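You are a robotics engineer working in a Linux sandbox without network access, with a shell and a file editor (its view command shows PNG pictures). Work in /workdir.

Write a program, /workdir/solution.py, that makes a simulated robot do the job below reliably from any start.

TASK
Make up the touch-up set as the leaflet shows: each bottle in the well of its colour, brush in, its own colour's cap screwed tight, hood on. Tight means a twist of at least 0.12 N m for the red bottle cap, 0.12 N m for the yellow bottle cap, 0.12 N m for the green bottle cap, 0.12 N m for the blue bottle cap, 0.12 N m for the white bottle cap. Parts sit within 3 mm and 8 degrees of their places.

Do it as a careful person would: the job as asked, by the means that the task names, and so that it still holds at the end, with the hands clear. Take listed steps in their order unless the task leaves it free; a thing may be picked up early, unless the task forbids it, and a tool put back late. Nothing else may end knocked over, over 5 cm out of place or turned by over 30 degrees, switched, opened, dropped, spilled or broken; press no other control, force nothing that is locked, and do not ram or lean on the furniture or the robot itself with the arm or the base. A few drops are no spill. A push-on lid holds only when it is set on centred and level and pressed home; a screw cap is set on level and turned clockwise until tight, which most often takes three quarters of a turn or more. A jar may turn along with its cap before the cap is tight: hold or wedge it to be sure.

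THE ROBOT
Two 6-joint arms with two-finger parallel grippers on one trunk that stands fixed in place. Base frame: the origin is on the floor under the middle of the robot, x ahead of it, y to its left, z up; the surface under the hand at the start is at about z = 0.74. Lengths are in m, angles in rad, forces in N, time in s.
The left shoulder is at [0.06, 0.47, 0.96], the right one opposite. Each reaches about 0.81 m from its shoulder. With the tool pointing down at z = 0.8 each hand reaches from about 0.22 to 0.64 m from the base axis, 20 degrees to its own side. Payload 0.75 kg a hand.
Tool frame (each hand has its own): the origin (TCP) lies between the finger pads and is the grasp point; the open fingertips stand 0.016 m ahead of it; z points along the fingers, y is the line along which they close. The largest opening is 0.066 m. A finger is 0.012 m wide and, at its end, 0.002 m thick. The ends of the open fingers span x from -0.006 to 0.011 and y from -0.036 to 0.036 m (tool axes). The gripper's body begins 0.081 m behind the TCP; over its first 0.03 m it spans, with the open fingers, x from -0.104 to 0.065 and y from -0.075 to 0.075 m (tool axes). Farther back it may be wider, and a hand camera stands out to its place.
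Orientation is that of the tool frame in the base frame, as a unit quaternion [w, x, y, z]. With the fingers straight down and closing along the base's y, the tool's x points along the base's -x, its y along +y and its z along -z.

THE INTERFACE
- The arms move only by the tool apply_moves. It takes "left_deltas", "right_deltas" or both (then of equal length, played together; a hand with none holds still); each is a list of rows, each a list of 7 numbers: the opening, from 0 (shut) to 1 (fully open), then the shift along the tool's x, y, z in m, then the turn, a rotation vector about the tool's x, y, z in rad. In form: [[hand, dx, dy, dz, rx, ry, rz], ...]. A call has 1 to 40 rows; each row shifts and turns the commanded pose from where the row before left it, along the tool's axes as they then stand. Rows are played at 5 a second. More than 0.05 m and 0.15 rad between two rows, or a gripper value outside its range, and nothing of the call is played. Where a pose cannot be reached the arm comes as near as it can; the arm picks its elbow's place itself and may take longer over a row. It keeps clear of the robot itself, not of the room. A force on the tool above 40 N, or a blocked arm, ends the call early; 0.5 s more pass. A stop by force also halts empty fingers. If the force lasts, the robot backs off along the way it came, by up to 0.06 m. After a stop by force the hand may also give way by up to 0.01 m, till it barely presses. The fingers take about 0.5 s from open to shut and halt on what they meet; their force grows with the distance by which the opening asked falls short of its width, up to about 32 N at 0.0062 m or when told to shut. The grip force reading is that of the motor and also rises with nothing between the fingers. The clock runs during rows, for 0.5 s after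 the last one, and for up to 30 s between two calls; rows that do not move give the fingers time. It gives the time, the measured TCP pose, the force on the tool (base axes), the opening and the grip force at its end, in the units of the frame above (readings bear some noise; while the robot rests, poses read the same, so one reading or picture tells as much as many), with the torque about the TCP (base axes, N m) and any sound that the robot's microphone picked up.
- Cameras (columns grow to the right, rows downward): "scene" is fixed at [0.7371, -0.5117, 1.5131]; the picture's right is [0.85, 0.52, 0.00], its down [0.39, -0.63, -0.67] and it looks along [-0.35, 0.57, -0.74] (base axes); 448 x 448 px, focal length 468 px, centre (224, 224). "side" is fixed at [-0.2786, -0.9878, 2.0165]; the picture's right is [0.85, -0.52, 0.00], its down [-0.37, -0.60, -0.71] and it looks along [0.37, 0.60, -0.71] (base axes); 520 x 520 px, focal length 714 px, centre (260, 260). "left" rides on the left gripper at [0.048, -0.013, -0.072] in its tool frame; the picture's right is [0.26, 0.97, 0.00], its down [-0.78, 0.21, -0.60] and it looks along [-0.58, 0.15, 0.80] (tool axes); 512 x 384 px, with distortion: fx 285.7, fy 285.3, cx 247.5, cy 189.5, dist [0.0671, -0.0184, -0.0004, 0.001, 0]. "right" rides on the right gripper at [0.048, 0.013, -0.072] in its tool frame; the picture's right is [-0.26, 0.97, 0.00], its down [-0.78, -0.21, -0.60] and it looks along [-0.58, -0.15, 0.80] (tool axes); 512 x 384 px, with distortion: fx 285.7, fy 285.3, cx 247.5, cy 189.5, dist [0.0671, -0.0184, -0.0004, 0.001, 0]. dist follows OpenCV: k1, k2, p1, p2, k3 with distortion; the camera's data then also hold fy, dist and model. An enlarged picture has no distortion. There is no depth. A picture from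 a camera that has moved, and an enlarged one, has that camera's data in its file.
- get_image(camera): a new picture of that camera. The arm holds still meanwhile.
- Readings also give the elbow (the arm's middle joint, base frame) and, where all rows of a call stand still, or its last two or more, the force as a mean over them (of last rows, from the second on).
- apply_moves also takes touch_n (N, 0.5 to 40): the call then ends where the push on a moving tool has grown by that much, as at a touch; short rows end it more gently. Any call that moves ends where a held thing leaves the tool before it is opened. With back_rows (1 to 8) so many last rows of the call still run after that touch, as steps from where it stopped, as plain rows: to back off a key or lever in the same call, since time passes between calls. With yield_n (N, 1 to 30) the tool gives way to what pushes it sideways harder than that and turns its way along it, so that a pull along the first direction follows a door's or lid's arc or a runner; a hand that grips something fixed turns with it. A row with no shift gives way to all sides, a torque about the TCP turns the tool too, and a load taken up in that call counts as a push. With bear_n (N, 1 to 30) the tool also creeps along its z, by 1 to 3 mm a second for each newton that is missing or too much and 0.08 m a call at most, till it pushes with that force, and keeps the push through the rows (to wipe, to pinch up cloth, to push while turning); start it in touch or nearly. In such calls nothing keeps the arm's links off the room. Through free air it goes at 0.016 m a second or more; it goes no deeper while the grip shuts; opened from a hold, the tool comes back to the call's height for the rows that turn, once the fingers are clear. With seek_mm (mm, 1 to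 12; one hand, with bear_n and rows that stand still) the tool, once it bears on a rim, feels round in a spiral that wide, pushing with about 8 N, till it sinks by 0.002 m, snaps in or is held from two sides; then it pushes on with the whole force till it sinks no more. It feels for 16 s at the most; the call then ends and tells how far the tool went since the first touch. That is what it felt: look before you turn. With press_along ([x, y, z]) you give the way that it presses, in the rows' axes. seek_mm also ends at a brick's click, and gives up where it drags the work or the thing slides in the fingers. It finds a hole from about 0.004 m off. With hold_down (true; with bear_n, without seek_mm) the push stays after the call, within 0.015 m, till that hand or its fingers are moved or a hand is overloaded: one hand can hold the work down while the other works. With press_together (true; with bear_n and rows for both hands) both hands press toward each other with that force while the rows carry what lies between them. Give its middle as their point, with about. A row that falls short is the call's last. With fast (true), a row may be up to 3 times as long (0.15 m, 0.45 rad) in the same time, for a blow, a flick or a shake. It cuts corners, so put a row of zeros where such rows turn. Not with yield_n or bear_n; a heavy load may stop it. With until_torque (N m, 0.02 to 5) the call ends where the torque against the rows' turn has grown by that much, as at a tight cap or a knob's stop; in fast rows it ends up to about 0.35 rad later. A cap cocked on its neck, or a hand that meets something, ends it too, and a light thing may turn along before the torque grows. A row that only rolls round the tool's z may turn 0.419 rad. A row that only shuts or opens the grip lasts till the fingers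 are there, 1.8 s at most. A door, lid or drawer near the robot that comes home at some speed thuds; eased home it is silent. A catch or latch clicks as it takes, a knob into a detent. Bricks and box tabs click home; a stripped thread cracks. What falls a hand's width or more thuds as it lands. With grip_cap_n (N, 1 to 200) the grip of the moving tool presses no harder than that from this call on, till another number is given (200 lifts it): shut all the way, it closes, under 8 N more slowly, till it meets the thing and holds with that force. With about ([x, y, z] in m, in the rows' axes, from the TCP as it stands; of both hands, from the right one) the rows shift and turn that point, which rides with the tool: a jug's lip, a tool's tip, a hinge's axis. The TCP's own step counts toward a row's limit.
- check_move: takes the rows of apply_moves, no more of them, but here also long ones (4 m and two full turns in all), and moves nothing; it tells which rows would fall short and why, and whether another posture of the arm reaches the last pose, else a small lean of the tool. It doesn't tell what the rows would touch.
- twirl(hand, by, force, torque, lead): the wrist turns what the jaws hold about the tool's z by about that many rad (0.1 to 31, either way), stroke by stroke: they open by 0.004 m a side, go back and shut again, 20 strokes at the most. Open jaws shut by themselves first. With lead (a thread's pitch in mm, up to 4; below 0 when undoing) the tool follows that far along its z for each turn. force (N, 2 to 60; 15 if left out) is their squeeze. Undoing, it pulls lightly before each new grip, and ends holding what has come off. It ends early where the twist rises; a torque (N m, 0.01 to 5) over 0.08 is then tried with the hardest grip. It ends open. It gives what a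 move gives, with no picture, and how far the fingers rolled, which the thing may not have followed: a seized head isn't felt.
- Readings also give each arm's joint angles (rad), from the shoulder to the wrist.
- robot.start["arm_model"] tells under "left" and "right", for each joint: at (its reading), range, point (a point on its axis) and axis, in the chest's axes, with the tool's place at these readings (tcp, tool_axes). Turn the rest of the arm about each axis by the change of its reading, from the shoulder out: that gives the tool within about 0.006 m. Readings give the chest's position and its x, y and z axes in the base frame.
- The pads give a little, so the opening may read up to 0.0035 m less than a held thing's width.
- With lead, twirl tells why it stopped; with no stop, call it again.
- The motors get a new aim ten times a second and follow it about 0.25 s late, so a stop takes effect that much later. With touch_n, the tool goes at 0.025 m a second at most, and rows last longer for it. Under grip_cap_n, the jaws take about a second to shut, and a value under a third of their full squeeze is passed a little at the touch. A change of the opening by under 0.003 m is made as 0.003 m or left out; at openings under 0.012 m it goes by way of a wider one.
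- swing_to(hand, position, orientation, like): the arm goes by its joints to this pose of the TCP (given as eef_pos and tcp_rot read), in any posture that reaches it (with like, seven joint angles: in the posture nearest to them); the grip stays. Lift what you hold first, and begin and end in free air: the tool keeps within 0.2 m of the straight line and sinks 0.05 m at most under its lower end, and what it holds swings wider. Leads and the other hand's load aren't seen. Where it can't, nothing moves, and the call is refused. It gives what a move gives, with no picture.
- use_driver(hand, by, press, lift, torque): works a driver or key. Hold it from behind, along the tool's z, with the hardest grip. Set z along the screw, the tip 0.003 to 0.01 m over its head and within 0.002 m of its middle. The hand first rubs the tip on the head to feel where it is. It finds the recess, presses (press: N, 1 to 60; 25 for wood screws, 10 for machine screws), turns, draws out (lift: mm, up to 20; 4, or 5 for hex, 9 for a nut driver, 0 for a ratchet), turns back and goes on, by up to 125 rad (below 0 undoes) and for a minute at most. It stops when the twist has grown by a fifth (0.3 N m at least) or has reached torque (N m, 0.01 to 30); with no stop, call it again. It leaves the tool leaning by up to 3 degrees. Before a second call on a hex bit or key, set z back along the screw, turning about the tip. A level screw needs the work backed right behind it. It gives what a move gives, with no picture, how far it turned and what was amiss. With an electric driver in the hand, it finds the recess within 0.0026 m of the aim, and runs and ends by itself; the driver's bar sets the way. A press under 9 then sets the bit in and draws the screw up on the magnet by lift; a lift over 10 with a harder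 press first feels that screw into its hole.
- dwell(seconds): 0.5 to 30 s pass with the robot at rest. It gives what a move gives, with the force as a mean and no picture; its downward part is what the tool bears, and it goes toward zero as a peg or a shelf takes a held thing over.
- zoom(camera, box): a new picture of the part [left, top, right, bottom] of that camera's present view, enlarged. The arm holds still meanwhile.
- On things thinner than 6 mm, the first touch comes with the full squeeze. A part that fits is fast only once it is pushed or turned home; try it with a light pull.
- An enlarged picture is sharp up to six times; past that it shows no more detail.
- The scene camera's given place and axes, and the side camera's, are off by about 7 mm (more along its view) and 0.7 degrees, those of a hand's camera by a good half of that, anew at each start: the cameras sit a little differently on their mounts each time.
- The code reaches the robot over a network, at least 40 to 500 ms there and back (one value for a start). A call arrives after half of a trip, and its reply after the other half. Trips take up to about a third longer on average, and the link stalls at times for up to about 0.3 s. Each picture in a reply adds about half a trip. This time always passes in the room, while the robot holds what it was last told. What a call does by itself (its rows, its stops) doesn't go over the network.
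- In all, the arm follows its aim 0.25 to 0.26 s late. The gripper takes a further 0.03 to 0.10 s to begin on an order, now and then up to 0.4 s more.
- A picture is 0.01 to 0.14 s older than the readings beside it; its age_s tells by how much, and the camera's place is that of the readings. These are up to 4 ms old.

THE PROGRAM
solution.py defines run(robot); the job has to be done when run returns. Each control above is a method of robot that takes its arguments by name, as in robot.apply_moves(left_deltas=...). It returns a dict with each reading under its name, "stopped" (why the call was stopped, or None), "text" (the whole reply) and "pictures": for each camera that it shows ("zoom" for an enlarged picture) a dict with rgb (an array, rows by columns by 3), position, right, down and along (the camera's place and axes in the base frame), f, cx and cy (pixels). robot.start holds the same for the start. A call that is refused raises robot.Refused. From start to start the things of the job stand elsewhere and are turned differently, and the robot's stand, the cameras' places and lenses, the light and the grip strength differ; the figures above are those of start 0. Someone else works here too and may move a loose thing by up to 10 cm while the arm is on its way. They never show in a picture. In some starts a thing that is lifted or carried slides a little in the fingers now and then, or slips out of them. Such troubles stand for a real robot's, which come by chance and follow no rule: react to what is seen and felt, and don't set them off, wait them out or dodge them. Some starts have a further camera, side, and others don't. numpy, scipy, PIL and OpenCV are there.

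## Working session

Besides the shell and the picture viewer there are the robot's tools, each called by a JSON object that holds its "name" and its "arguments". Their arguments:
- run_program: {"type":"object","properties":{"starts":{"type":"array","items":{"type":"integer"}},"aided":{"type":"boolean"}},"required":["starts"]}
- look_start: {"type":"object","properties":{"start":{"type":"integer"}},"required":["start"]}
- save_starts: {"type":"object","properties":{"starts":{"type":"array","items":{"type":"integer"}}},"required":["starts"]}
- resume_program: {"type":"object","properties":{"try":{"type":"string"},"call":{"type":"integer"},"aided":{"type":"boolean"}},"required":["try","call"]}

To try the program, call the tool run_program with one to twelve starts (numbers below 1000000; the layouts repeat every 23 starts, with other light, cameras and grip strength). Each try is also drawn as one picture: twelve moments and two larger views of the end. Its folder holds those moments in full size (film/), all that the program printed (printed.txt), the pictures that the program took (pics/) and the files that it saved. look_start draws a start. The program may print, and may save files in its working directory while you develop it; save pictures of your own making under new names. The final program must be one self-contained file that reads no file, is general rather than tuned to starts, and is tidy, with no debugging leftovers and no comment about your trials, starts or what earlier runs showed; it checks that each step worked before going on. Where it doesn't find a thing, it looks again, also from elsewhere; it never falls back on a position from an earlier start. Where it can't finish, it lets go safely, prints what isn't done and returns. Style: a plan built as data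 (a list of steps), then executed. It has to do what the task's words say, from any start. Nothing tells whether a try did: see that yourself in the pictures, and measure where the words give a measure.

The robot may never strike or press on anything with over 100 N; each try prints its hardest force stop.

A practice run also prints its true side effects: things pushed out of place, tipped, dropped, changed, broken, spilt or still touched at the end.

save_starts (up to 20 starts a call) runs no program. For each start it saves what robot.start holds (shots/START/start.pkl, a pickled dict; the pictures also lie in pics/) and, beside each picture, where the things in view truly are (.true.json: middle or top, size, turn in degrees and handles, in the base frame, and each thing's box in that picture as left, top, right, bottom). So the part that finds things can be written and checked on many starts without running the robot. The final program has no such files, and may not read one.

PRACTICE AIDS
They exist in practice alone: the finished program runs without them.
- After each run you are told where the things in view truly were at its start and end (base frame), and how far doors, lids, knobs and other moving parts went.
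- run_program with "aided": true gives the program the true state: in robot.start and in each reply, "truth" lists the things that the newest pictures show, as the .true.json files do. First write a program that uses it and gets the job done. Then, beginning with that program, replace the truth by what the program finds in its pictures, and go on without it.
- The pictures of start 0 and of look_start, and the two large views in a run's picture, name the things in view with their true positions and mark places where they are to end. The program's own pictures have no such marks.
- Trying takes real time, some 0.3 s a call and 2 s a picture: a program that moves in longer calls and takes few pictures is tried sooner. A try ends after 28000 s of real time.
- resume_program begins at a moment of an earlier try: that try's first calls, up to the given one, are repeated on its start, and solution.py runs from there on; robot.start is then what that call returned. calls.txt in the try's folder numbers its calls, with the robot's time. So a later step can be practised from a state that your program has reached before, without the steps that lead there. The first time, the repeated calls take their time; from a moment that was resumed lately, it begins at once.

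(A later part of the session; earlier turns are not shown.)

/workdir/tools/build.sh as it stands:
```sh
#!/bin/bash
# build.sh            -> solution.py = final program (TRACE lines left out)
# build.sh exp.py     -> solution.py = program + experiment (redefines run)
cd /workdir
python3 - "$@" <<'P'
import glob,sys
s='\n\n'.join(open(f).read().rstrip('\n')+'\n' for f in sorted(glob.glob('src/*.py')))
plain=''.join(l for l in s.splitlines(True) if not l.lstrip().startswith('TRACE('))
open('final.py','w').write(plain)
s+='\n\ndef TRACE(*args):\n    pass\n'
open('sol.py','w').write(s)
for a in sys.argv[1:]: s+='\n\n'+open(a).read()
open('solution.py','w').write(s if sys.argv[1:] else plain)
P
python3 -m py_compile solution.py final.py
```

```bash
cd /workdir && tools/build.sh && grep -c TRACE solution.py; cat /tmp/capyaw.py; cat runs/049_start344/printed.txt | head -40; grep -n -i -E "step|lost|stop|setback|hood" runs/049_start344/log.txt | tail -70
```

```text
0
import sys,pickle,re
import numpy as np
for d in sys.argv[1:]:
    T=[]
    with open(d+'/truth.pkl','rb') as f:
        while True:
            try: T.append(pickle.load(f))
            except EOFError: break
    L=open(d+'/log.txt').read().split('\n'); out=[]
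    for i,l in enumerate(L):
        if '] strokes ' in l:
            n=int(l[1:].split()[0]); col=re.search(r'locate (\w+) cap',L[i-1])[1]
            def get(tr,nm): 
                return next((t for t in tr if t['name']==nm),None)
            b=[t for t in T if t[0]<=n][-1][2]
            c0,b0=get(b,col+' bottle cap'),get(b,col+' touch-up bottle')
            a=next(t[2] for t in T[::-1] if get(t[2],col+' bottle cap') and get(t[2],col+' touch-up bottle'))
            c1,b1=get(a,col+' bottle cap'),get(a,col+' touch-up bottle')
            out.append('%s %d(%.3f)'%(col[:3],720+((c0['yaw']-(b0 or b1)['yaw'])-(c1['yaw']-b1['yaw']))%360,c0['centre'][2]))
    print(d[-3:],'  '.join(out))
a brush into the green bottle: the brush is not where it was
white cap screwed tight: lost the grip on the white cap
hood on: the left arm stopped on its way: stopped in row 4 (left hand): the force on the tool passed its limit at 40 N (the readings are from after the stop); the commanded pose is now the measured one
All done.
35:[61 94s cpu20] find dark hood 0.96
62:[65 119s cpu27]     hood None [670.  76. 801.] axis [-0.  0.  1.] true-est [ 0.3  4.5 -0.2] yaw -90 tilt 0
70:[65 119s cpu27] step green bottle into its well
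83:[82 157s cpu29] step blue bottle into its well
97:[98 188s cpu30] step yellow bottle into its well
110:[114 214s cpu32] step white bottle into its well
129:[142 261s cpu33] step red bottle into its well
141:[158 288s cpu34] step a brush into the green bottle
183:[221 424s cpu72] find dark hood 0.95
205:[221 424s cpu76]     hood None [669.  75. 801.] axis [-0. -0.  1.] true-est [ 0.6  5.  -0.3] yaw -90 tilt 0
212:[221 424s cpu76] step a brush into the blue bottle
233:[237 482s cpu101] step a brush into the yellow bottle
255:[266 541s cpu114] step a brush into the white bottle
276:[283 583s cpu131] step a brush into the red bottle
299:[312 642s cpu144] step a brush into the green bottle
320:[341 697s cpu161] step green cap screwed tight
348:[396 815s cpu164] stroke 88 of 90.0 from 0 stopped in row 13 (left hand): the torqu w 24.4 T [ 0.09  0.26 -0.13] F [10.3 -3.8  4.7] h 0.5
349:[402 825s cpu164] stroke 8 of 82.5 from 6 stopped in row 9 (left hand): the torque w 24.4 T [ 0.12  0.25 -0.03] F [ 5.  -3.   3.1] h 0.0
350:[408 834s cpu164] stroke 2 of 60.0 from 3 stopped in row 5 (left hand): the torque w 24.1 T [-0.18 -0.1  -0.04] F [-3.8  2.5 -1. ] h 0.0
351:[413 840s cpu164] stroke 6 of 37.5 from 0 stopped in row 3 (left hand): the torque w 24.6 T [-0.1   0.07 -0.08] F [-9.7  9.5  0.7] h 0.0
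354:[419 848s cpu164] step blue cap screwed tight
383:[488 993s cpu167] stroke 49 of 67.5 from 0 stopped in row 9 (left hand): the torque w 24.1 T [ 0.12  0.21 -0.11] F [ 9.8 -6.7  4. ] h 0.4
384:[494 1003s cpu167] stroke 15 of 67.5 from 6 stopped in row 10 (left hand): the torqu w 24.4 T [ 0.13  0.2  -0.07] F [11.1 -7.   4.5] h 0.1
385:[500 1012s cpu167] stroke 3 of 60.0 from 3 stopped in row 6 (left hand): the torque w 24.4 T [-0.19 -0.16 -0.12] F [-6.3  5.9 -1.4] h 0.0
386:[505 1019s cpu167] stroke 5 of 37.5 from 0 stopped in row 3 (left hand): the torque w 24.6 T [-0.12  0.01 -0.21] F [-9.7 11.5 -0.6] h 0.0
389:[511 1024s cpu167] step yellow cap screwed tight
421:[575 1151s cpu170] stroke 10 of 112.5 from 0 stopped in row 3 (left hand): the torque w 24.4 T [-0.13 -0.02 -0.04] F [-10.1   8.   -0.5] h 0.2
422:[581 1162s cpu170] stroke 1 of 82.5 from 6 stopped in row 9 (left hand): the torque w 24.4 T [-0.19 -0.16 -0.03] F [-7.   5.  -0.4] h 0.1
423:[587 1170s cpu170] stroke -5 of 60.0 from 3 stopped in row 4 (left hand): the torque w 24.4 T [-0.09 -0.04 -0.01] F [-9.   7.6  0. ] h 0.1
424:[592 1177s cpu170] stroke 17 of 37.5 from 0 stopped in row 3 (left hand): the torque w 24.4 T [-0.18 -0.13 -0.03] F [-7.4  6.3 -0.3] h 0.2
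427:[598 1184s cpu170] step white cap screwed tight
465:[684 1346s cpu175] stroke 40 of 52.5 from 0 stopped in row 8 (right hand): the torqu w 23.9 T [-0.25  0.17 -0.19] F [6.5 6.7 3.9] h 0.6
466:[690 1355s cpu175] stroke 7 of 52.5 from 5 stopped in row 9 (right hand): the torqu w 23.9 T [-0.22  0.25 -0.05] F [8.9 8.8 2.9] h 0.4
467:[694 1359s cpu175] TROUBLE white cap screwed tight: lost the grip on the white cap
493:[753 1467s cpu195] find dark hood 0.95
511:[753 1467s cpu196]     hood None [669.  76. 801.] axis [-0. -0.  1.] true-est [ 0.8  4.5 -0.5] yaw -90 tilt 0
512:[753 1467s cpu196] step red cap screwed tight
536:[796 1570s cpu198] stroke 125 of 135.0 from 0 stopped in row 18 (left hand): the torqu w 24.1 T [ 0.11  0.18 -0.15] F [10.2 -4.9  5.1] h 0.8
537:[802 1582s cpu199] stroke -8 of 82.5 from 6 stopped in row 7 (left hand): the torque w 24.1 T [-0.18 -0.1  -0.03] F [-2.1  1.6 -1.1] h 0.1
538:[808 1589s cpu199] stroke 15 of 60.0 from 3 stopped in row 7 (left hand): the torque w 24.1 T [-0.21 -0.19 -0.01] F [-4.5  3.7 -1.5] h 0.1
539:[813 1596s cpu199] stroke 12 of 37.5 from 0 stopped in row 3 (left hand): the torque w 24.4 T [-0.15 -0.07 -0.01] F [-11.4   6.9  -0.7] h 0.1
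542:[819 1603s cpu199] step white cap screwed tight
546:[826 1617s cpu200] stroke 5 of 67.5 from 0 stopped in row 3 (right hand): the torqu w 24.6 T [-0.08 -0.08 -0.11] F [-12.8  -8.7   0.6] h -0.1
547:[832 1626s cpu200] stroke 3 of 67.5 from 6 stopped in row 8 (right hand): the torqu w 24.1 T [-0.25  0.16 -0.19] F [7.8 8.4 4.3] h 0.0
548:[838 1634s cpu200] stroke -1 of 60.0 from 3 stopped in row 5 (right hand): the torqu w 24.4 T [-0.01 -0.21 -0.18] F [-9.6 -8.  -1.4] h 0.0
549:[843 1640s cpu200] stroke 21 of 37.5 from 0 stopped in row 5 (right hand): the torqu w 24.1 T [ 0.16 -0.29 -0.11] F [-7.3 -4.9 -1.8] h 0.0
552:[849 1645s cpu200] step hood on
553:[849 1645s cpu201] plan hood 16.5 left w50 tilt53>53 to [0.583 0.076 0.813] checks 4
555:[853 1656s cpu201] pic 178 locate hood 1.00 134 1.00 [-0.3  0.  -0.5  0.  -0.1  0.1] | true-est [0.1 4.4 0. ] yaw -90 tilt 0
557:[856 1661s cpu201] take hood width 49.3 of 50.0 open 66
558:[858 1664s cpu201] STOPPED apply_moves stopped in row 4 (left hand): the force on the tool passed its limit at 40 N (the readings are from after the stop); the commanded pose is now the measured one
559:[858 1664s cpu201] TROUBLE hood on: the left arm stopped on its way: stopped in row 4 (left hand): the force on the tool passed its limit at 40 N (the readings are from after the stop); the commanded pose is now the measured one
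561:[873 1692s cpu203] pic 179 locate hood 0.35 275 0.15 [ 5.7  2.3 20.3  1.7 -0.  -0.6] | true-est [ 86.5   0.3 -32.4] yaw -91 tilt 0
562:[873 1692s cpu204] pic 180 locate hood 0.37 207 0.31 [ -8.7  -6.8 -31.7   0.7  -0.    0.4] | true-est [100.9   9.4  19.7] yaw -91 tilt 0
584:[922 1778s cpu224] find dark hood 0.97
601:[922 1778s cpu224]     hood None [676.  73. 802.] axis [-0.  0.  1.] true-est [-0.3  5.  -0.7] yaw -91 tilt 0
602:[922 1778s cpu224] step hood on
603:[922 1778s cpu225] plan hood 17.3 left w50 tilt60>60 to [0.49  0.391 0.802] checks 6
605:[925 1797s cpu226] pic 203 locate hood 1.00 126 1.00 [-0.2  0.1 -0.5  0.  -0.1  0.1] | true-est [-0.1  4.9 -0.2] yaw -91 tilt 0
607:[928 1803s cpu226] take hood width 49.6 of 50.0 open 66
609:[935 1823s cpu227] plan hood 14.2 left w50 tilt52>52 to [0.583 0.075 0.813] checks 4
611:[938 1825s cpu228] pic 205 locate hood 1.00 125 1.00 [ 1.5 -1.1 -0.2 -0.  -0.1  0. ] | true-est [-4.3  3.6 -0.4] yaw -119 tilt 0
613:[941 1830s cpu228] take hood width 49.6 of 50.0 open 66
622:[961 1877s cpu230] pic 207 locate hood 1.00 320 1.00 [ 1.2  0.3  0.2  0.  -0.1  0.1] | true-est [ 0.4  4.3 -0.3] yaw -90 tilt 0
```

```bash
cd /workdir && cat src/90_job.py
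```

```text
# ---------------------------------------------------------------- the steps of the job

SEATS = {'bottle': 10, 'brush': 23.2, 'cap': 42, 'hood': 31}        # heights of the middles over the tray's top, mm
LET_GO = {'bottle': 0, 'brush': 0.002, 'cap': 0.005, 'hood': 0}     # how far over its seat each kind is let go
FEELERS = [(X * x + Y * y) * MM for x, y in ((0, 0), (0, 0), (0, 2), (0, -2), (2, 0), (-2, 0), (3, 3), (-3, -3), (3, -3), (-3, 3))]
# The hood's way down: its height (mm), how far the low wall stands out from the tray (mm), and its tip (degrees).
HOOD_WAY = [(36, 2, 6), (25, 3.5, 11), (14, 3.5, 11), (14, -5, 11), (11, -5, 0), (-1.5, 0, 0)]
HOOD_PLAY = (8, 9, (3, 0.7))                # for `locate`: the hood may ride high and tilted on the tray
THREAD_PITCH = 2.4 * MM
PRESS, BEAR = -0.5 * Z, -7 * Z              # N: to set a thing down, and to keep a bottle in its well under the cap


def seat_of(world, kind, well):
    """Where a thing belongs. A bottle's label, on its -y side, faces the robot."""
    y = 0 if kind == 'hood' else (COLOURS.index(well) - 2) * WELL_PITCH
    seat = world.tray @ frame(turn(Z * -np.pi / 2 * (kind == 'bottle')), np.array([0, y, SEATS[kind]]) * MM)
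    if kind in ('brush', 'cap'):
        seat[:2, 3] = carry(world.at_well('bottle', well).pose, 0.028 * Z)[:2]
    return seat


def take_bearings(world, arm, well, end):
    """Look at the held thing and at what it goes onto. Returns the pose in which to let it go."""
    kind = arm.held.kind
    sight_load(world, arm)
    world.calibration.settle()
    world.sight_tray(world.look(arm))
    if kind in ('brush', 'cap'):
        bottle = world.at_well('bottle', well)
        bottle.pose = seat_of(world, 'bottle', well)
        locate(world, bottle, [look_at(world, arm, bottle)], 2)
    return frame(end[:3, :3], seat_of(world, kind, well)[:3, 3] + Z * LET_GO[kind])


def steer(arm, pose, **options):
    """Bring the held thing to a pose. Returns by how much it is off."""
    arm.slide(pose @ inv(arm.held.in_hand), 0.008, **options)
    miss = (arm.pose @ arm.held.in_hand)[:3, 3] - pose[:3, 3]
    TRACE('steer', None, (), f'z {(pose[2, 3] - TRAY_Z) / MM - SEATS[arm.held.kind]:.0f} miss {(miss / MM).round(1)} F {arm.force}')
    return miss


def lower(world, arm, well, end, play=0.0045):
    """Lower the held thing straight down to within `play` of its place, which is returned.
    Where it lands on a rim, it is lifted and tried again a little to one side."""
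    thing, trim = arm.held, 0 * Z
    mouth = MOUTHS[thing.kind]
    for feeler in FEELERS:
        goal = take_bearings(world, arm, well, end)
        trim -= 0.4 * (steer(arm, shift(trim + feeler + Z * (mouth + 0.005)) @ goal) + trim) * (1, 1, 0)
        for height, allowed in ((mouth - 0.008, 0.0045), (-0.0015, play)):
            short = steer(arm, shift(trim + feeler + Z * height) @ goal, force=PRESS)[2]
            if short > allowed + 0.003 * (arm.force[2] < 6):
                break
        else:
            return goal
        steer(arm, shift(trim + feeler + Z * (max(height + short, mouth) + 0.02)) @ goal)
    raise Trouble(f'the {thing.name} would not go in')


def lower_cap(world, arm, well, end):
    """Lower a cap over the brush; where it then rides on the neck's rim, circle it in. It is not lifted, as it may have caught."""
    goal, cap = lower(world, arm, well, end, 0.011), arm.held
    spiral = [shift(level(0.9 * k) * 0.004 * (1 - k / 22) - 0.001 * Z) @ goal @ inv(cap.in_hand) for k in range(23)]
    for _ in range(3):
        TRACE('cap', None, (), ((arm.pose @ cap.in_hand)[:3, 3] - goal[:3, 3]).round(4) / MM)
        if (arm.pose @ cap.in_hand)[2, 3] > goal[2, 3] + 0.0022 and (stopped := arm.follow(arm.joints_at(spiral), force=PRESS)):
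            raise Trouble(f'the {arm.side} arm stopped: {stopped}')


def lower_hood(world, arm, well, end):
    """Tip the hood, let one long wall down beside the tray, draw it against the tray, level the hood and set it down."""
    hood = arm.held

    def way(goal, side):
        seat = frame(world.tray[:3, :3], goal[:3, 3])
        return [seat @ shift(np.array([side * out, 0, height]) * MM) @ spin(Y * side * tip * DEG, np.array([side * 26, 0, -49.5]) * MM)
                @ inv(seat) @ goal for height, out, tip in HOOD_WAY]

    for _ in range(2):
        goal = take_bearings(world, arm, well, end)
        steer(arm, raised(goal, 0.04))
        first, second, *between, last = min(way(goal, 1), way(goal, -1), key=lambda poses: posture_cost(arm, poses[2] @ inv(hood.in_hand)))
        steer(arm, first)
        trim = -0.6 * steer(arm, second)
        for pose in between:
            steer(arm, shift(trim) @ pose)
        if steer(arm, shift(trim * (1, 1, 0)) @ last, force=PRESS)[2] < 0.0115:
            return
        steer(arm, raised(goal, 0.045))
    raise Trouble('the hood would not go on')


def is_seated(world, thing, well, views):
    """Whether the views show a thing at rest in its seat, or a cap on its way there."""
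    seat, bottle = seat_of(world, thing.kind, well), world.at_well('bottle', well)
    if not views or thing.kind == 'brush' and any(mouth_shows(view, bottle.pose, [], 27.8, 7.5) > 1 for view in views):
        return False
    for height in (LET_GO['cap'], 0) if thing.kind == 'cap' else (0,):
        thing.pose = raised(seat, height)
        seen = locate(world, thing, views, 3, *HOOD_PLAY * (thing.kind == 'hood'))
        if seen and length(gap(raised(seat, height), thing.pose)[:3] * (0.6, 0.6, 1)) < 3.5 * MM:
            return True
    return False


def check_seat(world, arm, thing, well):
    """Look whether a thing is in its seat: from where the hand is, and in doubt from two sides."""
    core = carry(seat_of(world, thing.kind, well), CORES[thing.kind] * MM * Z)
    plain = thing.kind != 'hood' and is_seated(world, thing, well, [look_at(world, arm, thing)])
    if not plain and not is_seated(world, thing, well, world.close_views(core, 45)):
        raise Trouble(f'the {thing.name} is not in its place')


def bring(world, thing, well, set_in=lower):
    """Fetch a thing, set it into its seat, let go and look whether it is there."""
    seat = seat_of(world, thing.kind, well)
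    make_way(world, thing, seat)
    arm, end = fetch(world, thing, raised(seat, LET_GO[thing.kind]))
    world.travel(arm, raised(end, MOUTHS[thing.kind] + 0.025) @ inv(thing.in_hand))
    set_in(world, arm, well, end)
    release(world, arm)
    check_seat(world, arm, thing, well)
    thing.home = well


def the(world, kind, colour):
    for thing in world.things:
        if (thing.kind, thing.colour) == (kind, colour):
            return thing
    raise Trouble(f'found no {colour} {kind}')


def seat_bottle(world, well):
    bottle = the(world, 'bottle', well)
    for _ in range(4):
        if not bottle.home or bottle.pose[0, 1] < 0.9:
            bring(world, bottle, well)
        if not bottle.oriented:
            orient(world, bottle, [])
        if bottle.pose[0, 1] > 0.9:
            if bottle.capped:
                inspect(world, well)
            return
    raise Trouble(f'the label of the {bottle.name} is not at the front')


def seat_brush(world, well):
    if not world.at_well('brush', well):
        brushes, seat = [thing for thing in world.loose() if thing.kind == 'brush'], seat_of(world, 'brush', well)
        if not brushes:
            raise Trouble('found no brush')
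        bring(world, min(brushes, key=lambda brush: effort(world, brush, seat)), well)


def stroke(world, arm, cap, grips, torque=5.0, first=0):
    """Take hold of a cap at the grip `first`, turn it back to the beginning of the grips and then through them, following its thread,
    till the twist has grown by `torque`; then let go. Returns the clockwise angle gained, and whether the twist ended the stroke."""
    arm.grip(0)
    if abs(arm.width - CAP_WIDTH + 0.0015) > 0.002:
        raise Trouble(f'lost the grip on the {cap.name}')
    way, before = np.sign(wrap(heading(grips[0][:3, 1]) - heading(grips[1][:3, 1]))), heading(arm.pose[:3, 1])
    lead = np.array([shift(Z * way * THREAD_PITCH * (first - k) * STROKE_STEP / (2 * np.pi)) for k in range(len(grips))])
    path = arm.joints_at(lead @ cap.pose @ grips)
    arm.follow(path[:first][::-1], force=BEAR)
    stopped = arm.follow(path[1:], force=BEAR, until_torque=torque)
    angle = wrap(before - heading(arm.pose[:3, 1]) - 2 * way) + 2 * way
    TRACE('stroke', None, (), f'{angle / DEG:.0f} of {(len(grips) - 1) * 7.5} from {first} {stopped and stopped[:40]} w {arm.width / MM:.1f} T {arm.torque} F {arm.force} h {(cap.at[2] - TRAY_Z) / MM - 42:.1f}')
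    arm.grip(CAP_WIDTH + 2 * SPARE)
    cap.pose = raised(cap.pose, max(-THREAD_PITCH * angle / (2 * np.pi), seat_of(world, 'cap', cap.home)[2, 3] - cap.at[2]))
    return angle, stopped is not None and 'torque' in stopped


def wind(world, arm, cap, grips):
    """Turn a cap, stroke by stroke, till its twist stops the hand four times running. It may bind short of its seat:
    so after the first two stops it is eased and tightened afresh, and after the third it is tried as it stands.
    A cap that binds while it still stands high is once turned back a whole stroke."""
    def regrip(now, then):
        arm.follow(arm.joints_at(cap.pose @ grips[np.linspace(now, then, abs(now - then) + 1).round().astype(int)]))

    turned, stops, stalls, first, turned_back = 0.0, 0, 0, 0, False
    while turned < 9 * np.pi:
        angle, twisted = stroke(world, arm, cap, grips[:first + 6] if stops else grips, 0.2 if stops else 0.14, first)
        stalled, now = twisted and angle < 30 * DEG, int(np.clip(first + angle / STROKE_STEP, 1, len(grips))) - 1
        turned, stops, stalls = turned + max(angle, 2 * STROKE_STEP), twisted * (stops + 1), stalls + stalled
        if not (stalled and (stops > 3 or stalls > 5)):
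            first = min({1: 6, 2: 3}.get(stops, 0), len(grips) - 3)
            regrip(now, first)
        elif turned_back or cap.at[2] < seat_of(world, 'cap', cap.home)[2, 3] + 0.003:
            return regrip(now, min(now + 3, len(grips) - 1))        # this frees a finger that clings to the cap
        else:
            regrip(now, len(grips) - 1)
            stroke(world, arm, cap, grips[::-1])
            stops, stalls, first, turned_back = 0, 0, 0, True
    raise Trouble(f'the {cap.name} would not tighten')


def screw_cap(world, well):
    cap = the(world, 'cap', well)
    if not cap.home:
        bring(world, cap, well, lower_cap)
    arm, grips = plan_strokes(world, cap)
    world.use(arm)
    arm.opening = CAP_WIDTH + 2 * SPARE
    world.travel(arm, cap.pose @ grips[0] @ BACK_OFF)
    locate(world, cap, [look_at(world, arm, cap)], 3)
    TRACE('strokes', None, (), f'{arm.side} {len(grips)} tilt {np.arccos(-grips[0][2, 2]) / DEG:.0f}')
    reach_round(world, arm, cap.pose @ grips[0], cap, CAP_WIDTH)
    world.wound.add(well)
    wind(world, arm, cap, grips)
    arm.grip(roomy_opening(world, arm, arm.pose, cap, CAP_WIDTH))
    arm.slide(arm.pose @ BACK_OFF)
    check_seat(world, arm, cap, well)
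    cap.pose = seat_of(world, 'cap', well)


def seat_hood(world, well):
    hood = the(world, 'hood', 'dark')
    if not hood.home:
        bring(world, hood, well, lower_hood)


def level_hood(world):
    """Set the hood down on a free spot, as it may have come to lean on something."""
    hood = the(world, 'hood', 'dark')
    if not hood.home:
        put_down(world, *fetch(world, hood))


def expect(world, kind, colour, well):
    """Enter a thing in the world's list as if it had just been let go in its seat."""
    world.things.append(Thing(kind, colour, raised(seat_of(world, kind, well), LET_GO[kind]), home=well))
    return world.things[-1]


def sits_askew(world, cap, views):
    """Whether the views show a cap cocked on its bottle. Turning it will set it right."""
    cap.pose = upright = raised(seat_of(world, 'cap', cap.home), LET_GO['cap'])
    seen = locate(world, cap, views, 4, 8, 3, (8, 8))
    cap.pose = upright
    return seen


def inspect_well(world, well, views):
    bottle, cap = expect(world, 'bottle', well, well), expect(world, 'cap', well, well)
    stands = is_seated(world, bottle, well, views)          # by its body alone, as a cap would hide the neck
    if is_seated(world, cap, well, views) or sits_askew(world, cap, views):
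        expect(world, 'brush', 'white', well)
        return
    world.things.remove(cap)
    if not stands and not is_seated(world, bottle, well, views):
        world.things.remove(bottle)
    elif not is_seated(world, brush := expect(world, 'brush', 'white', well), well, views):
        world.things.remove(brush)


def inspect_tray(world, well, views):
    hood = expect(world, 'hood', 'dark', well)
    if not is_seated(world, hood, well, views):
        hood.home = None
        rides = locate(world, hood, views, 8, *HOOD_PLAY) and hood.at[2] > seat_of(world, 'hood', well)[2, 3] - 0.004
        if not rides:
            world.things.remove(hood)


def inspect(world, well):
    """Look what stands at a well, or over the tray, and put the world's list right."""
    views = world.close_views(carry(seat_of(world, 'hood' if well == 'tray' else 'bottle', well), Z * 0.03), 55)
    world.things = [thing for thing in world.things if thing.home != well]
    (inspect_tray if well == 'tray' else inspect_well)(world, well, views)


def recover(world, well):
    """After a step has gone wrong: empty the hands and see afresh where everything is."""
    for arm in world.arms.values():
        free_hand(world, arm)
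    world.things, world.unexplored = [thing for thing in world.things if thing.home], [ALL_THINGS]
    inspect(world, well)
    survey(world)


# ---------------------------------------------------------------- the plan

@dataclass(frozen=True)
class Step:
    stage: int                  # as the leaflet orders them
    words: str
    action: object
    kind: str
    well: str
    remedy: object = None       # what to do before trying it again


WELLS = ('green', 'blue', 'yellow', 'white', 'red')     # from the middle outward
PLAN = [*(Step(1, f'{well} bottle into its well', seat_bottle, 'bottle', well) for well in WELLS),
        *(Step(2, f'a brush into the {well} bottle', seat_brush, 'brush', well) for well in WELLS),
        *(Step(3, f'{well} cap screwed tight', screw_cap, 'cap', well) for well in WELLS),
        Step(4, 'hood on', seat_hood, 'hood', 'tray', level_hood)]
TRIES = 5


def next_step(done, failures):
    """The step to take now: of the earliest stage, the one that has failed least, if all that goes under it is done."""
    ready = [step for step in PLAN if step not in done and failures[step] < TRIES
             and all(other in done for other in PLAN if other.stage < step.stage and step.well in (other.well, 'tray'))]
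    return min(ready, key=lambda step: (step.stage, failures[step]), default=None)


def carry_out(world, done):
    setbacks, failures = (Trouble, world.robot.Refused), collections.Counter()
    while step := next_step(done, failures):
        TRACE('step', None, (), step.words)
        try:
            if step.remedy and failures[step]:
                step.remedy(world)
            step.action(world, step.well)
            done.add(step)
        except setbacks as setback:
            print(f'{step.words}: {setback}')
            TRACE('TROUBLE', None, (), f'{step.words}: {setback}')
            failures[step] += 1
            for _ in range(3):
                with contextlib.suppress(*setbacks):
                    recover(world, step.well)
                    break
        done -= {other for other in done if not world.at_well(other.kind, other.well)}


def run(robot):
    world, done = World(robot), set()
    try:
        set_up(world)
        survey(world)
        carry_out(world, done)
    except Exception as error:
        print(f'Had to stop: {error!r}')
    for arm in world.arms.values():
        with contextlib.suppress(Trouble, robot.Refused):
            free_hand(world, arm)
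            world.park(arm)
    left = [step.words for step in PLAN if step not in done]
    print('Not done: ' + '; '.join(left) if left else 'All done.')
```

```bash
cd /workdir && sed -n 455,470p runs/049_start344/log.txt | cut -c1-260; sed -n 550,563p runs/049_start344/log.txt | cut -c1-260; cat /tmp/pl.py; python3 /tmp/pl.py runs/049_start344 853 860 | cut -c1-260
```

```text
[644 1265s cpu174] stroke 53 of 52.5 from 0 None w 24.1 T [0.09 0.01 0.11] F [-7.3 -7.4  8.4] h 4.2
[648 1272s cpu174] stroke 53 of 52.5 from 0 None w 24.4 T [0.07 0.   0.12] F [-8.1 -8.3  8.9] h 3.8
[652 1280s cpu174] stroke 52 of 52.5 from 0 None w 24.6 T [ 0.16 -0.05  0.09] F [-6.9 -7.7  7.2] h 3.5
[656 1287s cpu174] stroke 53 of 52.5 from 0 None w 24.1 T [ 0.12 -0.06  0.09] F [-6.  -6.9  8.4] h 3.1
[660 1296s cpu174] stroke 53 of 52.5 from 0 None w 23.9 T [-0.07  0.08  0.1 ] F [-8.1 -8.   9.3] h 2.8
[664 1304s cpu174] stroke 53 of 52.5 from 0 None w 23.9 T [ 0.08 -0.05  0.11] F [-7.1 -7.2  9. ] h 2.4
[668 1312s cpu174] stroke 53 of 52.5 from 0 None w 23.9 T [0.02 0.01 0.11] F [-6.9 -7.8  8.2] h 2.0
[672 1319s cpu174] stroke 53 of 52.5 from 0 None w 24.1 T [ 0.03 -0.02  0.1 ] F [-7.3 -8.4  8.7] h 1.7
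[676 1328s cpu174] stroke 53 of 52.5 from 0 None w 24.4 T [ 0.11 -0.11  0.09] F [-5.5 -6.9  7.1] h 1.3
[680 1337s cpu175] stroke 53 of 52.5 from 0 None w 23.9 T [ 0.06 -0.02  0.11] F [-7.1 -6.5  8.7] h 1.0
[684 1346s cpu175] stroke 40 of 52.5 from 0 stopped in row 8 (right hand): the torqu w 23.9 T [-0.25  0.17 -0.19] F [6.5 6.7 3.9] h 0.6
[690 1355s cpu175] stroke 7 of 52.5 from 5 stopped in row 9 (right hand): the torqu w 23.9 T [-0.22  0.25 -0.05] F [8.9 8.8 2.9] h 0.4
[694 1359s cpu175] TROUBLE white cap screwed tight: lost the grip on the white cap
[704 1382s cpu175] pic 142 locate white bottle 0.84 65 0.68 [-0.2 -1.6  0.1 -0.   0.1  0.9] | true-est [ 1.7  5.1 -0.1] yaw -90 tilt 0
[704 1382s cpu176] pic 143 locate white cap 0.34 200 0.14 [ 0.1 -0.2 -0.  -0.   0.   0.2] | true-est [ 1.5  5.3 -5. ] yaw -108 tilt 0
[704 1382s cpu176] pic 144 locate white cap 0.71 200 0.67 [ 0.   0.2 -0.2  0.  -0.  -0. ] | true-est [1.6 5.  0.2] yaw -108 tilt 0
[849 1645s cpu200] pic 175 locate white cap 0.35 105 0.27 [-4.1 -3.6 -1.3 -0.1  0.2 -0.1] | true-est [ 5.7  8.8 -3.8] yaw -109 tilt 0
[849 1645s cpu200] pic 176 locate white cap 0.87 105 0.80 [ 0.5  0.4 -0.   0.1 -0.1 -0.1] | true-est [ 1.1  4.7 -0. ] yaw -109 tilt 0
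[849 1645s cpu200] step hood on
[849 1645s cpu201] plan hood 16.5 left w50 tilt53>53 to [0.583 0.076 0.813] checks 4
[852 1656s cpu201] pic 177 tray 0.81 88 0.77
[853 1656s cpu201] pic 178 locate hood 1.00 134 1.00 [-0.3  0.  -0.5  0.  -0.1  0.1] | true-est [0.1 4.4 0. ] yaw -90 tilt 0
[855 1659s cpu201] at grip [-0.  -0.3  0.7 -0.4 -0.4  0. ]
[856 1661s cpu201] take hood width 49.3 of 50.0 open 66
[858 1664s cpu201] STOPPED apply_moves stopped in row 4 (left hand): the force on the tool passed its limit at 40 N (the readings are from after the stop); the commanded pose is now the measured one
[858 1664s cpu201] TROUBLE hood on: the left arm stopped on its way: stopped in row 4 (left hand): the force on the tool passed its limit at 40 N (the readings are from after the stop); the commanded pose is now the measured one
[864 1672s cpu201] down [ 0.5  2.3 -4.7 -0.5  0.4  0.7]
[873 1692s cpu203] pic 179 locate hood 0.35 275 0.15 [ 5.7  2.3 20.3  1.7 -0.  -0.6] | true-est [ 86.5   0.3 -32.4] yaw -91 tilt 0
[873 1692s cpu204] pic 180 locate hood 0.37 207 0.31 [ -8.7  -6.8 -31.7   0.7  -0.    0.4] | true-est [100.9   9.4  19.7] yaw -91 tilt 0
[876 1702s cpu205] pic 181 tray 0.89 93 0.80
import sys,pickle
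sys.path.insert(0,'/workdir')
import numpy as np
from sol import *
np.set_printoptions(precision=1,suppress=True,linewidth=200)
d,a,b=sys.argv[1],int(sys.argv[2]),int(sys.argv[3])
P=[]
with open(d+'/plays.pkl','rb') as f:
    while True:
        try: P.append(pickle.load(f))
        except EOFError: break
for p in P:
    if a<=p['n']<=b:
        sh=np.array([0.06,0.47*SIDES[p['side']],0.96])
        T=links(sh,p['r'])[2]; A=links(sh,p['aims'][-1])[2] if len(p['aims']) else T
        print(p['n'],p['side'],p['fn'],len(p['aims']),'tcp',T[:3,3]/MM,'z',T[:3,2]*10,'hd %.0f'%(heading(T[:3,1])/DEG),'aim',A[:3,3]/MM,'w %.1f'%(p['w']/MM),'F',p['F'],(p['stop'] or '')[:30])
854 left ['follow', 'slide', 'reach_round'] 3 tcp [646.1  91.9 849.3] z [ 7.7  0.2 -6.4] hd -90 aim [651.4  91.5 867.4] w 65.9 F [-10.4   8.8   1.4] 
855 left ['follow', 'slide', 'reach_round'] 3 tcp [661.6  90.9 842.5] z [ 7.7  0.2 -6.4] hd -90 aim [666.4  90.6 860.4] w 65.9 F [-11.3  10.2   1.6] 
856 left ['grip', 'take', 'fetch'] 1 tcp [662.1  90.8 840.8] z [ 7.7  0.2 -6.4] hd -90 aim [666.4  90.6 860.4] w 49.3 F [-2.   0.8  1.8] 
857 left ['follow', 'slide', 'lift'] 4 tcp [661.5  91.  866.2] z [ 7.6  0.3 -6.5] hd -90 aim [667.3  89.3 928. ] w 49.3 F [-1.   0.4 -6.1] 
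858 left ['follow', 'travel', 'bring'] 7 tcp [638.6  87.3 858.6] z [ 7.3  0.4 -6.8] hd -90 aim [575.1  87.9 956.5] w 49.8 F [-10.    9.8  -1.1] stopped in row 4 (left hand): 
```

```bash
cd /workdir && cat src/80_hands.py src/40_arm.py
```

```text
# ---------------------------------------------------------------- picking up and putting down

def locate(world, thing, views, reach=7, tries=2, rise=1, tilts=(0.7, 0.7)):
    """Fit a thing at rest to the views, within about `reach` mm beside and `rise` mm over or under where it was,
    and tilted by about so many degrees round x and y. Returns whether it is there."""
    rocks, core = thing.kind == 'brush' and abs(thing.axis[2]) < 0.9, CORES[thing.kind]
    spread = spread_about(thing.pose, core, (reach, reach, rise), (*((3, 3) if rocks else tilts), reach * 1.5))
    across, pivot = unit(np.cross(thing.axis, Z)), carry(thing.pose, core * MM * Z)
    guesses = [spin(across * rock * DEG, pivot) @ thing.pose for rock in ((0, 8, -8) if rocks else (0,))]
    solids = world.solids(thing, opaque=True) + world.loads()
    fits = [fit_well(thing.shape, guess, views, spread, solids, tries) for guess in guesses]
    fit = max(fits, key=lambda fit: fit.support + fit.hold + 0.04 * (fit is fits[0]))
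    TRACE('locate', views[-1], [(thing.shape, fit.pose)], f'{thing.name} {fit.support:.2f} {fit.count} {fit.hold:.2f} {(gap(thing.pose, fit.pose) / (MM, MM, MM, DEG, DEG, DEG)).round(1)}')
    good = fit.support > (0.55 if rise == 1 else 0.62) and fit.count > 20
    if good:
        thing.pose = fit.pose
    return good


def look_at(world, arm, thing, room=1.5):
    return world.look(arm, carry(thing.pose if thing.in_hand is None else arm.pose @ thing.in_hand, SKINS[thing.kind] * room))


def sight_load(world, arm):
    """See how the held thing sits in the fingers; it may have slid there. The hood's plain handle doesn't show that."""
    thing = arm.held
    if thing.kind == 'hood':
        return
    view = look_at(world, arm, thing)
    guess, pad, lever = view.tool @ thing.in_hand, carry(view.tool, PAD), np.eye(6)
    lever[:3, 3:] = np.cross(pad - guess[:3, 3], np.eye(3)).T
    shape, fits = replace(thing, colour='shaded').shape if thing.colour == 'white' else thing.shape, []
    for slid, turned in ((2, 5), (5, 15)):
        spread = lever @ spread_of((slid, 0.4, slid), (1, turned, 1), view.tool[:3, :3]) @ lever.T
        fits.append(fit_well(shape, guess, [view], spread, tries=1 + 4 * len(fits)))
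        if fits[0].support > 0.7:
            break
    fit = fits[-1] if fits[-1].support > fits[0].support + 0.1 else fits[0]
    TRACE('load', view, [(shape, fit.pose)], f'{thing.name} {fit.support:.2f} {fit.count} {len(fits)} {(gap(thing.in_hand, inv(view.tool) @ fit.pose) / (MM, MM, MM, DEG, DEG, DEG)).round(1)}')
    if fit.support > 0.5 and fit.count > 15:
        thing.in_hand = inv(view.tool) @ fit.pose


def roomy_opening(world, arm, tool, thing, width):
    """The opening that keeps the fingers clearest of both a thing and its neighbours."""
    spares = SPARE + np.array([0, 1, 2, 4]) * MM
    solids = [solid for solid in world.solids(thing) if solid[0] not in (BOARD, TABLE)]
    room = [clearance(gripper_balls(width + 2 * spare, arm.mount), tool, solids)[0] for spare in spares]
    return min(width + 2 * spares[np.minimum(spares, room).argmax()], FULL_OPENING)


def hover(world, thing, leg):
    """Take the hand to just before its grip and look at the thing. Returns whether it lies as planned."""
    arm = leg.arm
    world.use(arm)
    thing.pose = leg.start
    arm.opening = min(leg.width + 0.018, FULL_OPENING)
    world.travel(arm, leg.tool(thing.pose) @ BACK_OFF)
    if thing.kind == 'hood':                    # once it is held, it veils the tray
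        world.sight_tray(world.look(arm))
    if not locate(world, thing, [look_at(world, arm, thing)], tries=4):
        world.robot.dwell(seconds=1.5)
        seen = locate(world, thing, [look_at(world, arm, thing, 2.5)], 12, 10)
        if not seen and all(length(thing.at - point) > 0.005 for point in world.blind_spots):
            world.blind_spots.append(thing.at)
            raise Trouble(f'the {thing.name} is not where it was')
    moved = gap(leg.tool(leg.start), leg.tool(thing.pose))
    return length(moved[:3]) < 0.005 and length(moved[3:]) < 9 * DEG


def reach_round(world, arm, goal, thing, width):
    """Put the open fingers round a thing, making up for what the arm trails on its way in."""
    arm.opening = roomy_opening(world, arm, goal, thing, width)
    arm.slide(goal @ shift(-0.018 * Z))
    trim = 0.4 * (carry(goal, -0.018 * Z) - arm.pose[:3, 3])
    arm.slide(shift(trim) @ goal, 0.01)
    if length(miss := goal[:3, 3] - arm.pose[:3, 3]) > 0.0025:
        TRACE('trim grip', None, (), (miss / MM).round(1))
        arm.slide(shift(trim + 0.5 * miss) @ goal, 0.01)
    TRACE('at grip', None, (), (gap(arm.pose, goal) / (MM, MM, MM, DEG, DEG, DEG)).round(1))


def take(world, thing, leg):
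    """Take hold of a thing. For a thin one the fingers reach deeper, at the risk of touching the board."""
    arm, width = leg.arm, leg.width - leg.slack
    reach_round(world, arm, leg.tool(thing.pose) @ shift(Z * 0.0015 * (width < 0.013)), thing, leg.width)
    opening = arm.opening
    arm.grip(0)
    TRACE('take', None, (), f'{thing.name} width {arm.width / MM:.1f} of {leg.width / MM:.1f} open {opening / MM:.0f}')
    if not max(width - 5 * MM, 0.8 * MM) < arm.width < width + 3 * MM:
        arm.grip(opening)
        raise Trouble(f'missed the {thing.name}')
    in_hand = inv(arm.pose) @ thing.pose @ leg.skew
    middle = carry(in_hand @ leg.grip, PAD)
    squared = spin(swing((in_hand @ leg.grip)[:3, 1], Y), middle)
    arm.held, arm.held_width, thing.in_hand, thing.home = thing, arm.width, shift(-middle[1] * Y) @ squared @ in_hand, None


def lift(world, arm):
    """Raise the held thing till it is clear, first drawing it out if it lies under the rack."""
    balls, start = world.balls(arm), arm.pose
    solids = [solid for solid in world.solids() if solid[0] not in (BOARD, TABLE)]

    def room(way, solids):
        steps = [way * share + 0.003 * Z for share in (0.25, 0.6, 1)] + [way + Z * z for z in (0.014, 0.027, 0.04)]
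        poses = [shift(step) @ start for step in steps]
        return clearance(balls, poses, solids, 0.003).min() if np.isfinite(arm.joints_at(poses)).all() else -1

    way = 0 * Z
    if arm.held.kind != 'hood' and -1 < room(way, [(RACK_BAR, world.tray)]) < 0.003:
        ways = [way] + [level(bearing) * size for size in (0.012, 0.025, 0.045, 0.06) for bearing in np.arange(12) * np.pi / 6]
        way = max(ways, key=lambda way: room(way, solids) - 0.04 * length(way))
        TRACE('draw out', None, (), f'{(way / MM).round()} {room(way, solids) / MM:.1f}')
        arm.slide(shift(way + 0.004 * Z) @ start, 0.01)
    tops = [top for top in (shift(way + Z * z) @ start for z in (0.02, 0.04, 0.07, 0.1)) if np.isfinite(arm.joints_at(top)).all()]
    if tops:
        arm.slide(next((top for top in tops[1:] if clearance(balls[balls[:, 3] == 0], top, solids)[0] > 0), tops[-1]))


def release(world, arm):
    """Open the fingers and draw them back."""
    thing = arm.held
    thing.pose = arm.pose @ thing.in_hand
    arm.held = thing.in_hand = None
    arm.grip(roomy_opening(world, arm, arm.pose, thing, arm.held_width + 1.5 * MM))
    arm.slide(arm.pose @ BACK_OFF)


def put_down(world, arm, pose):
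    thing = arm.held
    world.travel(arm, raised(pose, 0.03) @ inv(thing.in_hand))
    sight_load(world, arm)
    goal = pose @ inv(thing.in_hand)
    arm.slide(raised(goal, 0.006))
    arm.slide(goal, 0.006, force=-0.5 * Z)
    TRACE('down', None, (), (gap(arm.pose, goal) / (MM, MM, MM, DEG, DEG, DEG)).round(1))
    release(world, arm)
    thing.pose = pose


def fetch(world, thing, goal=None):
    """Take a thing up in a grip that suits its goal. Returns the arm and the pose in which it is to arrive."""
    for _ in range(8):
        leg = best_leg(world, thing, goal)
        if hover(world, thing, leg):
            take(world, thing, leg)
            lift(world, leg.arm)
            if leg.last:
                return leg.arm, leg.end
            put_down(world, leg.arm, leg.end)
    raise Trouble(f'found no grip for the {thing.name}')


def effort(world, thing, goal=None):
    try:
        return plan_leg(world, thing, goal).cost
    except Cornered:
        return np.inf


def effort_with(world, thing, other, pose):
    """How hard it would be to take a thing up if another stood in this pose."""
    pose, other.pose = other.pose, pose
    cost = effort(world, thing)
    other.pose = pose
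    return cost


def make_way(world, thing, seat):
    """Set aside the loose things that corner this one, and those that it would corner from its seat."""
    others = sorted((other for other in world.loose() if other is not thing), key=lambda other: length(other.at - thing.at))
    for other in others:
        in_way = (length(other.at - thing.at) < 0.15 and (cost := effort(world, thing)) > GRAZING
                  and effort_with(world, thing, other, raised(other.pose, -1)) < cost - 20)
        walled_in = (other.kind != 'hood' and length(other.at - seat[:3, 3]) < 0.12
                     and effort_with(world, other, thing, seat) > effort(world, other) + 6)
        if in_way or walled_in:
            TRACE('set aside', None, (), f'{other.name} {in_way} {walled_in}')
            put_down(world, *fetch(world, other))


def free_hand(world, arm):
    """Put back what a hand holds, and draw its fingers out from among the things."""
    if arm.held:
        arm.note(world.robot.dwell(seconds=0.6))
    if arm.held and arm.width > 0.4 * arm.held_width:
        with contextlib.suppress(Trouble):
            lift(world, arm)
            put_down(world, arm, arm.held.pose)
    if arm.held:
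        arm.held.in_hand, arm.held = None, None
    if arm.opening == 0:
        arm.grip(arm.width + 2 * SPARE + 4 * MM)
    if arm.pose[2, 3] < TRAY_Z + 0.09:
        with contextlib.suppress(Trouble):
            arm.slide(arm.pose @ BACK_OFF)
# ---------------------------------------------------------------- the arm's joints

SIDES = {'left': 1, 'right': -1}
UPPER_ARM, FOREARM, HAND = np.array([0.0596, 0, 0.2999]), 0.3, 0.1998
LOWEST = np.array([-1.9, -1.4, 0.60, -2.6, 0.33, -2.95])
HIGHEST = np.array([1.9, 1.19, 2.90, 2.6, 2.10, 2.95])
FULL_OPENING = 0.066
STIFFNESS = np.array([200, 285, 245, 40, 40, 10])       # N m per rad


def links(shoulder, q):
    """Each joint's axis and a point on it, and the tool's pose. Both arms count their angles as the right one does."""
    rot, at, axes, points = np.eye(3), shoulder, [], []
    for angle, axis, reach in zip(q, (Z, Y, Y, Z, Y, Z), (0 * Z, UPPER_ARM, FOREARM * Z, 0 * Z, HAND * Z, 0 * Z)):
        axes.append(rot @ axis)
        points.append(at)
        rot = rot @ turn(axis * angle)
        at = at + rot @ reach
    return np.array(axes), np.array(points), frame(rot, at)


def jacobian(shoulder, q, point=None):
    """The nudge of the tool, about the point or else its own origin, for a turn of each joint."""
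    axes, points, tool = links(shoulder, q)
    return np.c_[np.cross(axes, (tool[:3, 3] if point is None else point) - points), axes].T


def joints_for(shoulder, poses):
    """Joint angles for one tool pose or many, with the elbow up and the wrist unflipped; not a number where out of reach."""
    poses = np.asarray(poses)
    wrist = poses[..., :3, 3] - HAND * poses[..., :3, 2] - shoulder
    out, far, upper = np.hypot(wrist[..., 0], wrist[..., 1]), np.linalg.norm(wrist, axis=-1), length(UPPER_ARM)
    crook = np.arctan2(UPPER_ARM[0], UPPER_ARM[2])
    with np.errstate(invalid='ignore'):
        bend = np.arccos((far ** 2 - upper ** 2 - FOREARM ** 2) / (2 * upper * FOREARM))
    waist = np.arctan2(wrist[..., 1], wrist[..., 0])
    lift = np.arctan2(out, wrist[..., 2]) - np.arctan2(FOREARM * np.sin(bend), upper + FOREARM * np.cos(bend)) - crook
    pitch, zero = lift + bend + crook, np.zeros_like(waist)
    cw, sw, cp, sp = np.cos(waist), np.sin(waist), np.cos(pitch), np.sin(pitch)
    back = np.stack([np.stack([cw * cp, sw * cp, -sp], -1), np.stack([-sw, cw, zero], -1),
                     np.stack([cw * sp, sw * sp, cp], -1)], -2)
    m = back @ poses[..., :3, :3]
    return np.stack([waist, lift, bend + crook, np.arctan2(m[..., 1, 2], m[..., 0, 2]),
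                     np.arccos(np.clip(m[..., 2, 2], -1, 1)), np.arctan2(m[..., 2, 1], -m[..., 2, 0])], -1)


def room_to_limits(q):
    """The least angle between any joint and the end of the range in which it works well."""
    return np.nan_to_num(np.minimum(q - LOWEST, HIGHEST - q).min(-1), nan=-1.0)


def give(shoulder, q):
    """How far each joint sags under the arm's weight, and how far friction lets it trail its aim."""
    axes, points, tool = links(shoulder, q)
    hand = 8.3 * np.cross(carry(tool, (-0.012, 0, -0.12)) - points, -Z)
    arm = np.cross(8.8 * (points[2] - points[1]) + 4.0 * (points[3] - points[1]), -Z) @ axes[1]
    load = (hand * axes).sum(1) + arm * np.eye(6)[1]
    sag = load * (0, 3.3, 0.8, 6, 6, 0) + (0, 0, 3.5, 0, 0, 0)
    return sag * 0.001, (np.array([2.5, 10, 8, 3.5, 4.5, 4.5]) + abs(load) * (0, 1.1, 0, 0, 0, 0)) * 0.001


def eased(count):
    """Shares of a way for so many rows, setting out and arriving gently."""
    speed = np.minimum(np.minimum(np.arange(count) + 1.0, 0.75 * (count - np.arange(count)) - 0.35), 2)
    return np.cumsum(speed) / speed.sum()


class Trouble(Exception):
    """A step did not go as it should."""


class Cornered(Trouble):
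    """The fingers can't get at a thing."""


class Arm:
    """One arm. Its poses and joint angles are the true ones: the readings plus the errors that calibration finds."""

    def __init__(self, robot, side):
        self.robot, self.side = robot, side
        self.mounting = np.array([0.06, 0.47 * SIDES[side], 0.96])
        self.errors = np.zeros(15)                      # joints' zeros, the camera's mount, the shoulder's place
        self.habit = np.zeros((2, 6))                   # what each joint was seen to trail beyond `give`, falling and rising
        self.lean = np.zeros(6)                         # the side of its friction on which each joint rests
        self.opening = FULL_OPENING
        self.held, self.held_width, self.aim, self.aim_known = None, 0, None, False
        self.note(robot.start)
        self.told_mount = inv(links(self.mounting, self.reading)[2]) @ View(robot.start['pictures'][side]).told

    @property
    def shoulder(self):
        return self.mounting + self.errors[12:]

    @property
    def mount(self):
        return nudged(self.told_mount, self.errors[6:12])

    @property
    def joints(self):
        return self.reading + self.errors[:6]

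    @property
    def pose(self):
        return self.pose_at(self.joints)

    def pose_at(self, joints):
        return links(self.shoulder, joints)[2]

    def joints_at(self, poses):
        return joints_for(self.shoulder, poses)

    def solids(self):
        """A generous outline of the arm, for what it hides from a camera."""
        _, points, tool = links(self.shoulder, self.joints)
        joints, cube = [points[1] - 0.15 * Z, *points[1:4], carry(tool, -0.12 * Z)], corners(*[(-48, 48)] * 3)
        limbs = [(Piece(np.vstack([a + cube, b + cube])), np.eye(4)) for a, b in itertools.pairwise(joints)]
        hand = [block((-25, 25), (-80, 80), (-135, -70)), block((-112, 70), (-30, 30), (-145, -62))]
        return limbs + [(piece, tool) for piece in hand + finger_shape(self.width)]

    def note(self, reply):
        mirror = -SIDES[self.side]
        self.reading = np.array(reply[self.side + '_joint angles'])[[0, 1, 3, 4, 5, 6]] * (mirror, 1, 1, mirror, 1, mirror)
        self.width = reply[self.side + '_finger_gap']
        self.force = np.array(reply[self.side + '_contact_force'])
        self.reply = reply

    def note_camera(self, told):
        """A picture tells the arm's pose afresh."""
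        slope = jacobian(self.mounting, self.reading)
        miss = gap(links(self.mounting, self.reading)[2], told @ inv(self.told_mount))
        self.reading = self.reading + np.linalg.solve(slope.T @ slope + 1e-4 * np.eye(6), slope.T @ miss)

    def take_aim(self):
        """Give the motors a known aim that keeps the arm where it is."""
        self.aim, self.lean = self.reading - give(self.mounting, self.reading)[0], np.zeros(6)
        pose = links(self.mounting, self.aim)[2]
        x, y, z, w = Rotation.from_matrix(pose[:3, :3]).as_quat()
        try:
            self.note(self.robot.swing_to(hand=self.side, position=pose[:3, 3].tolist(), orientation=[w, x, y, z]))
        except self.robot.Refused:
            self.aim = self.reading
        self.aim_known = True

    def play(self, aims, **options):
        """Send the motors through these aims, a row or more for each. Returns why the robot stopped short, if it did."""
        rows, at = [], links(self.mounting, self.aim)[2]
        for aim in aims:
            whole = gap(at, links(self.mounting, aim)[2])
            parts = int(max(length(whole[:3]) / 0.047, length(whole[3:]) / 0.142)) + 1
            for k in range(1, parts + 1):
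                pose = links(self.mounting, self.aim + (aim - self.aim) * k / parts)[2]
                step, at = inv(at) @ pose, pose
                rows.append([self.opening / FULL_OPENING, *step[:3, 3].tolist(), *turn_of(step[:3, :3]).tolist()])
            self.aim = aim
        for k in range(0, len(rows), 40):
            self.note(self.robot.apply_moves(**{self.side + '_deltas': rows[k:k + 40]}, **options))
            if self.reply['stopped']:
                self.aim, self.lean, self.aim_known = self.reading, np.zeros(6), False
                return self.reply['stopped']
            if self.held and self.width < 0.4 * self.held_width:
                return 'the fingers are empty'
        return None

    def follow(self, path, force=None, **options):
        """Move through these joint angles, a row for each, aiming past them by the joints' sag and friction.
        With a force (N, base axes), the tool also bears that hard on what it meets."""
        if not np.isfinite(path).all():
            raise Trouble('out of reach')
        if not self.aim_known:
            self.take_aim()
        aims, start = [], self.reading
        edge = start
        for joints in path:
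            wanted = joints - self.errors[:6]
            moving = abs(wanted - edge) > 0.0009
            self.lean = np.where(moving, np.sign(wanted - edge), self.lean)
            edge = np.where(moving, wanted, edge)
            sag, trail = give(self.mounting, wanted)
            habit = np.where(self.lean > 0, self.habit[1], self.habit[0])
            aim = wanted - sag + trail * self.lean - habit
            if force is None:
                aims.append(np.where(edge != start, aim, self.aim))
            else:
                aims.append(aim + jacobian(self.shoulder, joints)[:3].T @ force / STIFFNESS)
        stopped = self.play(aims, **options)
        if force is None and not stopped:
            sure = abs(edge - start) > 0.004
            self.habit[(self.lean > 0).astype(int), np.arange(6)] += 0.3 * sure * np.clip(self.reading - wanted, -0.01, 0.01)
        return stopped

    def line(self, start, goal, stride=0.02):
        """Joint angles along the straight way between two poses."""
        whole = gap(start, goal)
        count = int(max(length(whole[:3]) / stride, length(whole[3:]) / (5 * stride)) + 2)
        return list(self.joints_at([nudged(start, whole * share) for share in eased(count)]))

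    def slide(self, goal, stride=0.02, **options):
        if stopped := self.follow(self.line(self.pose, goal, stride), **options):
            raise Trouble(f'the {self.side} arm stopped: {stopped}')

    def grip(self, opening):
        self.opening = float(np.clip(opening, 0, FULL_OPENING))
        self.play([self.aim])
```

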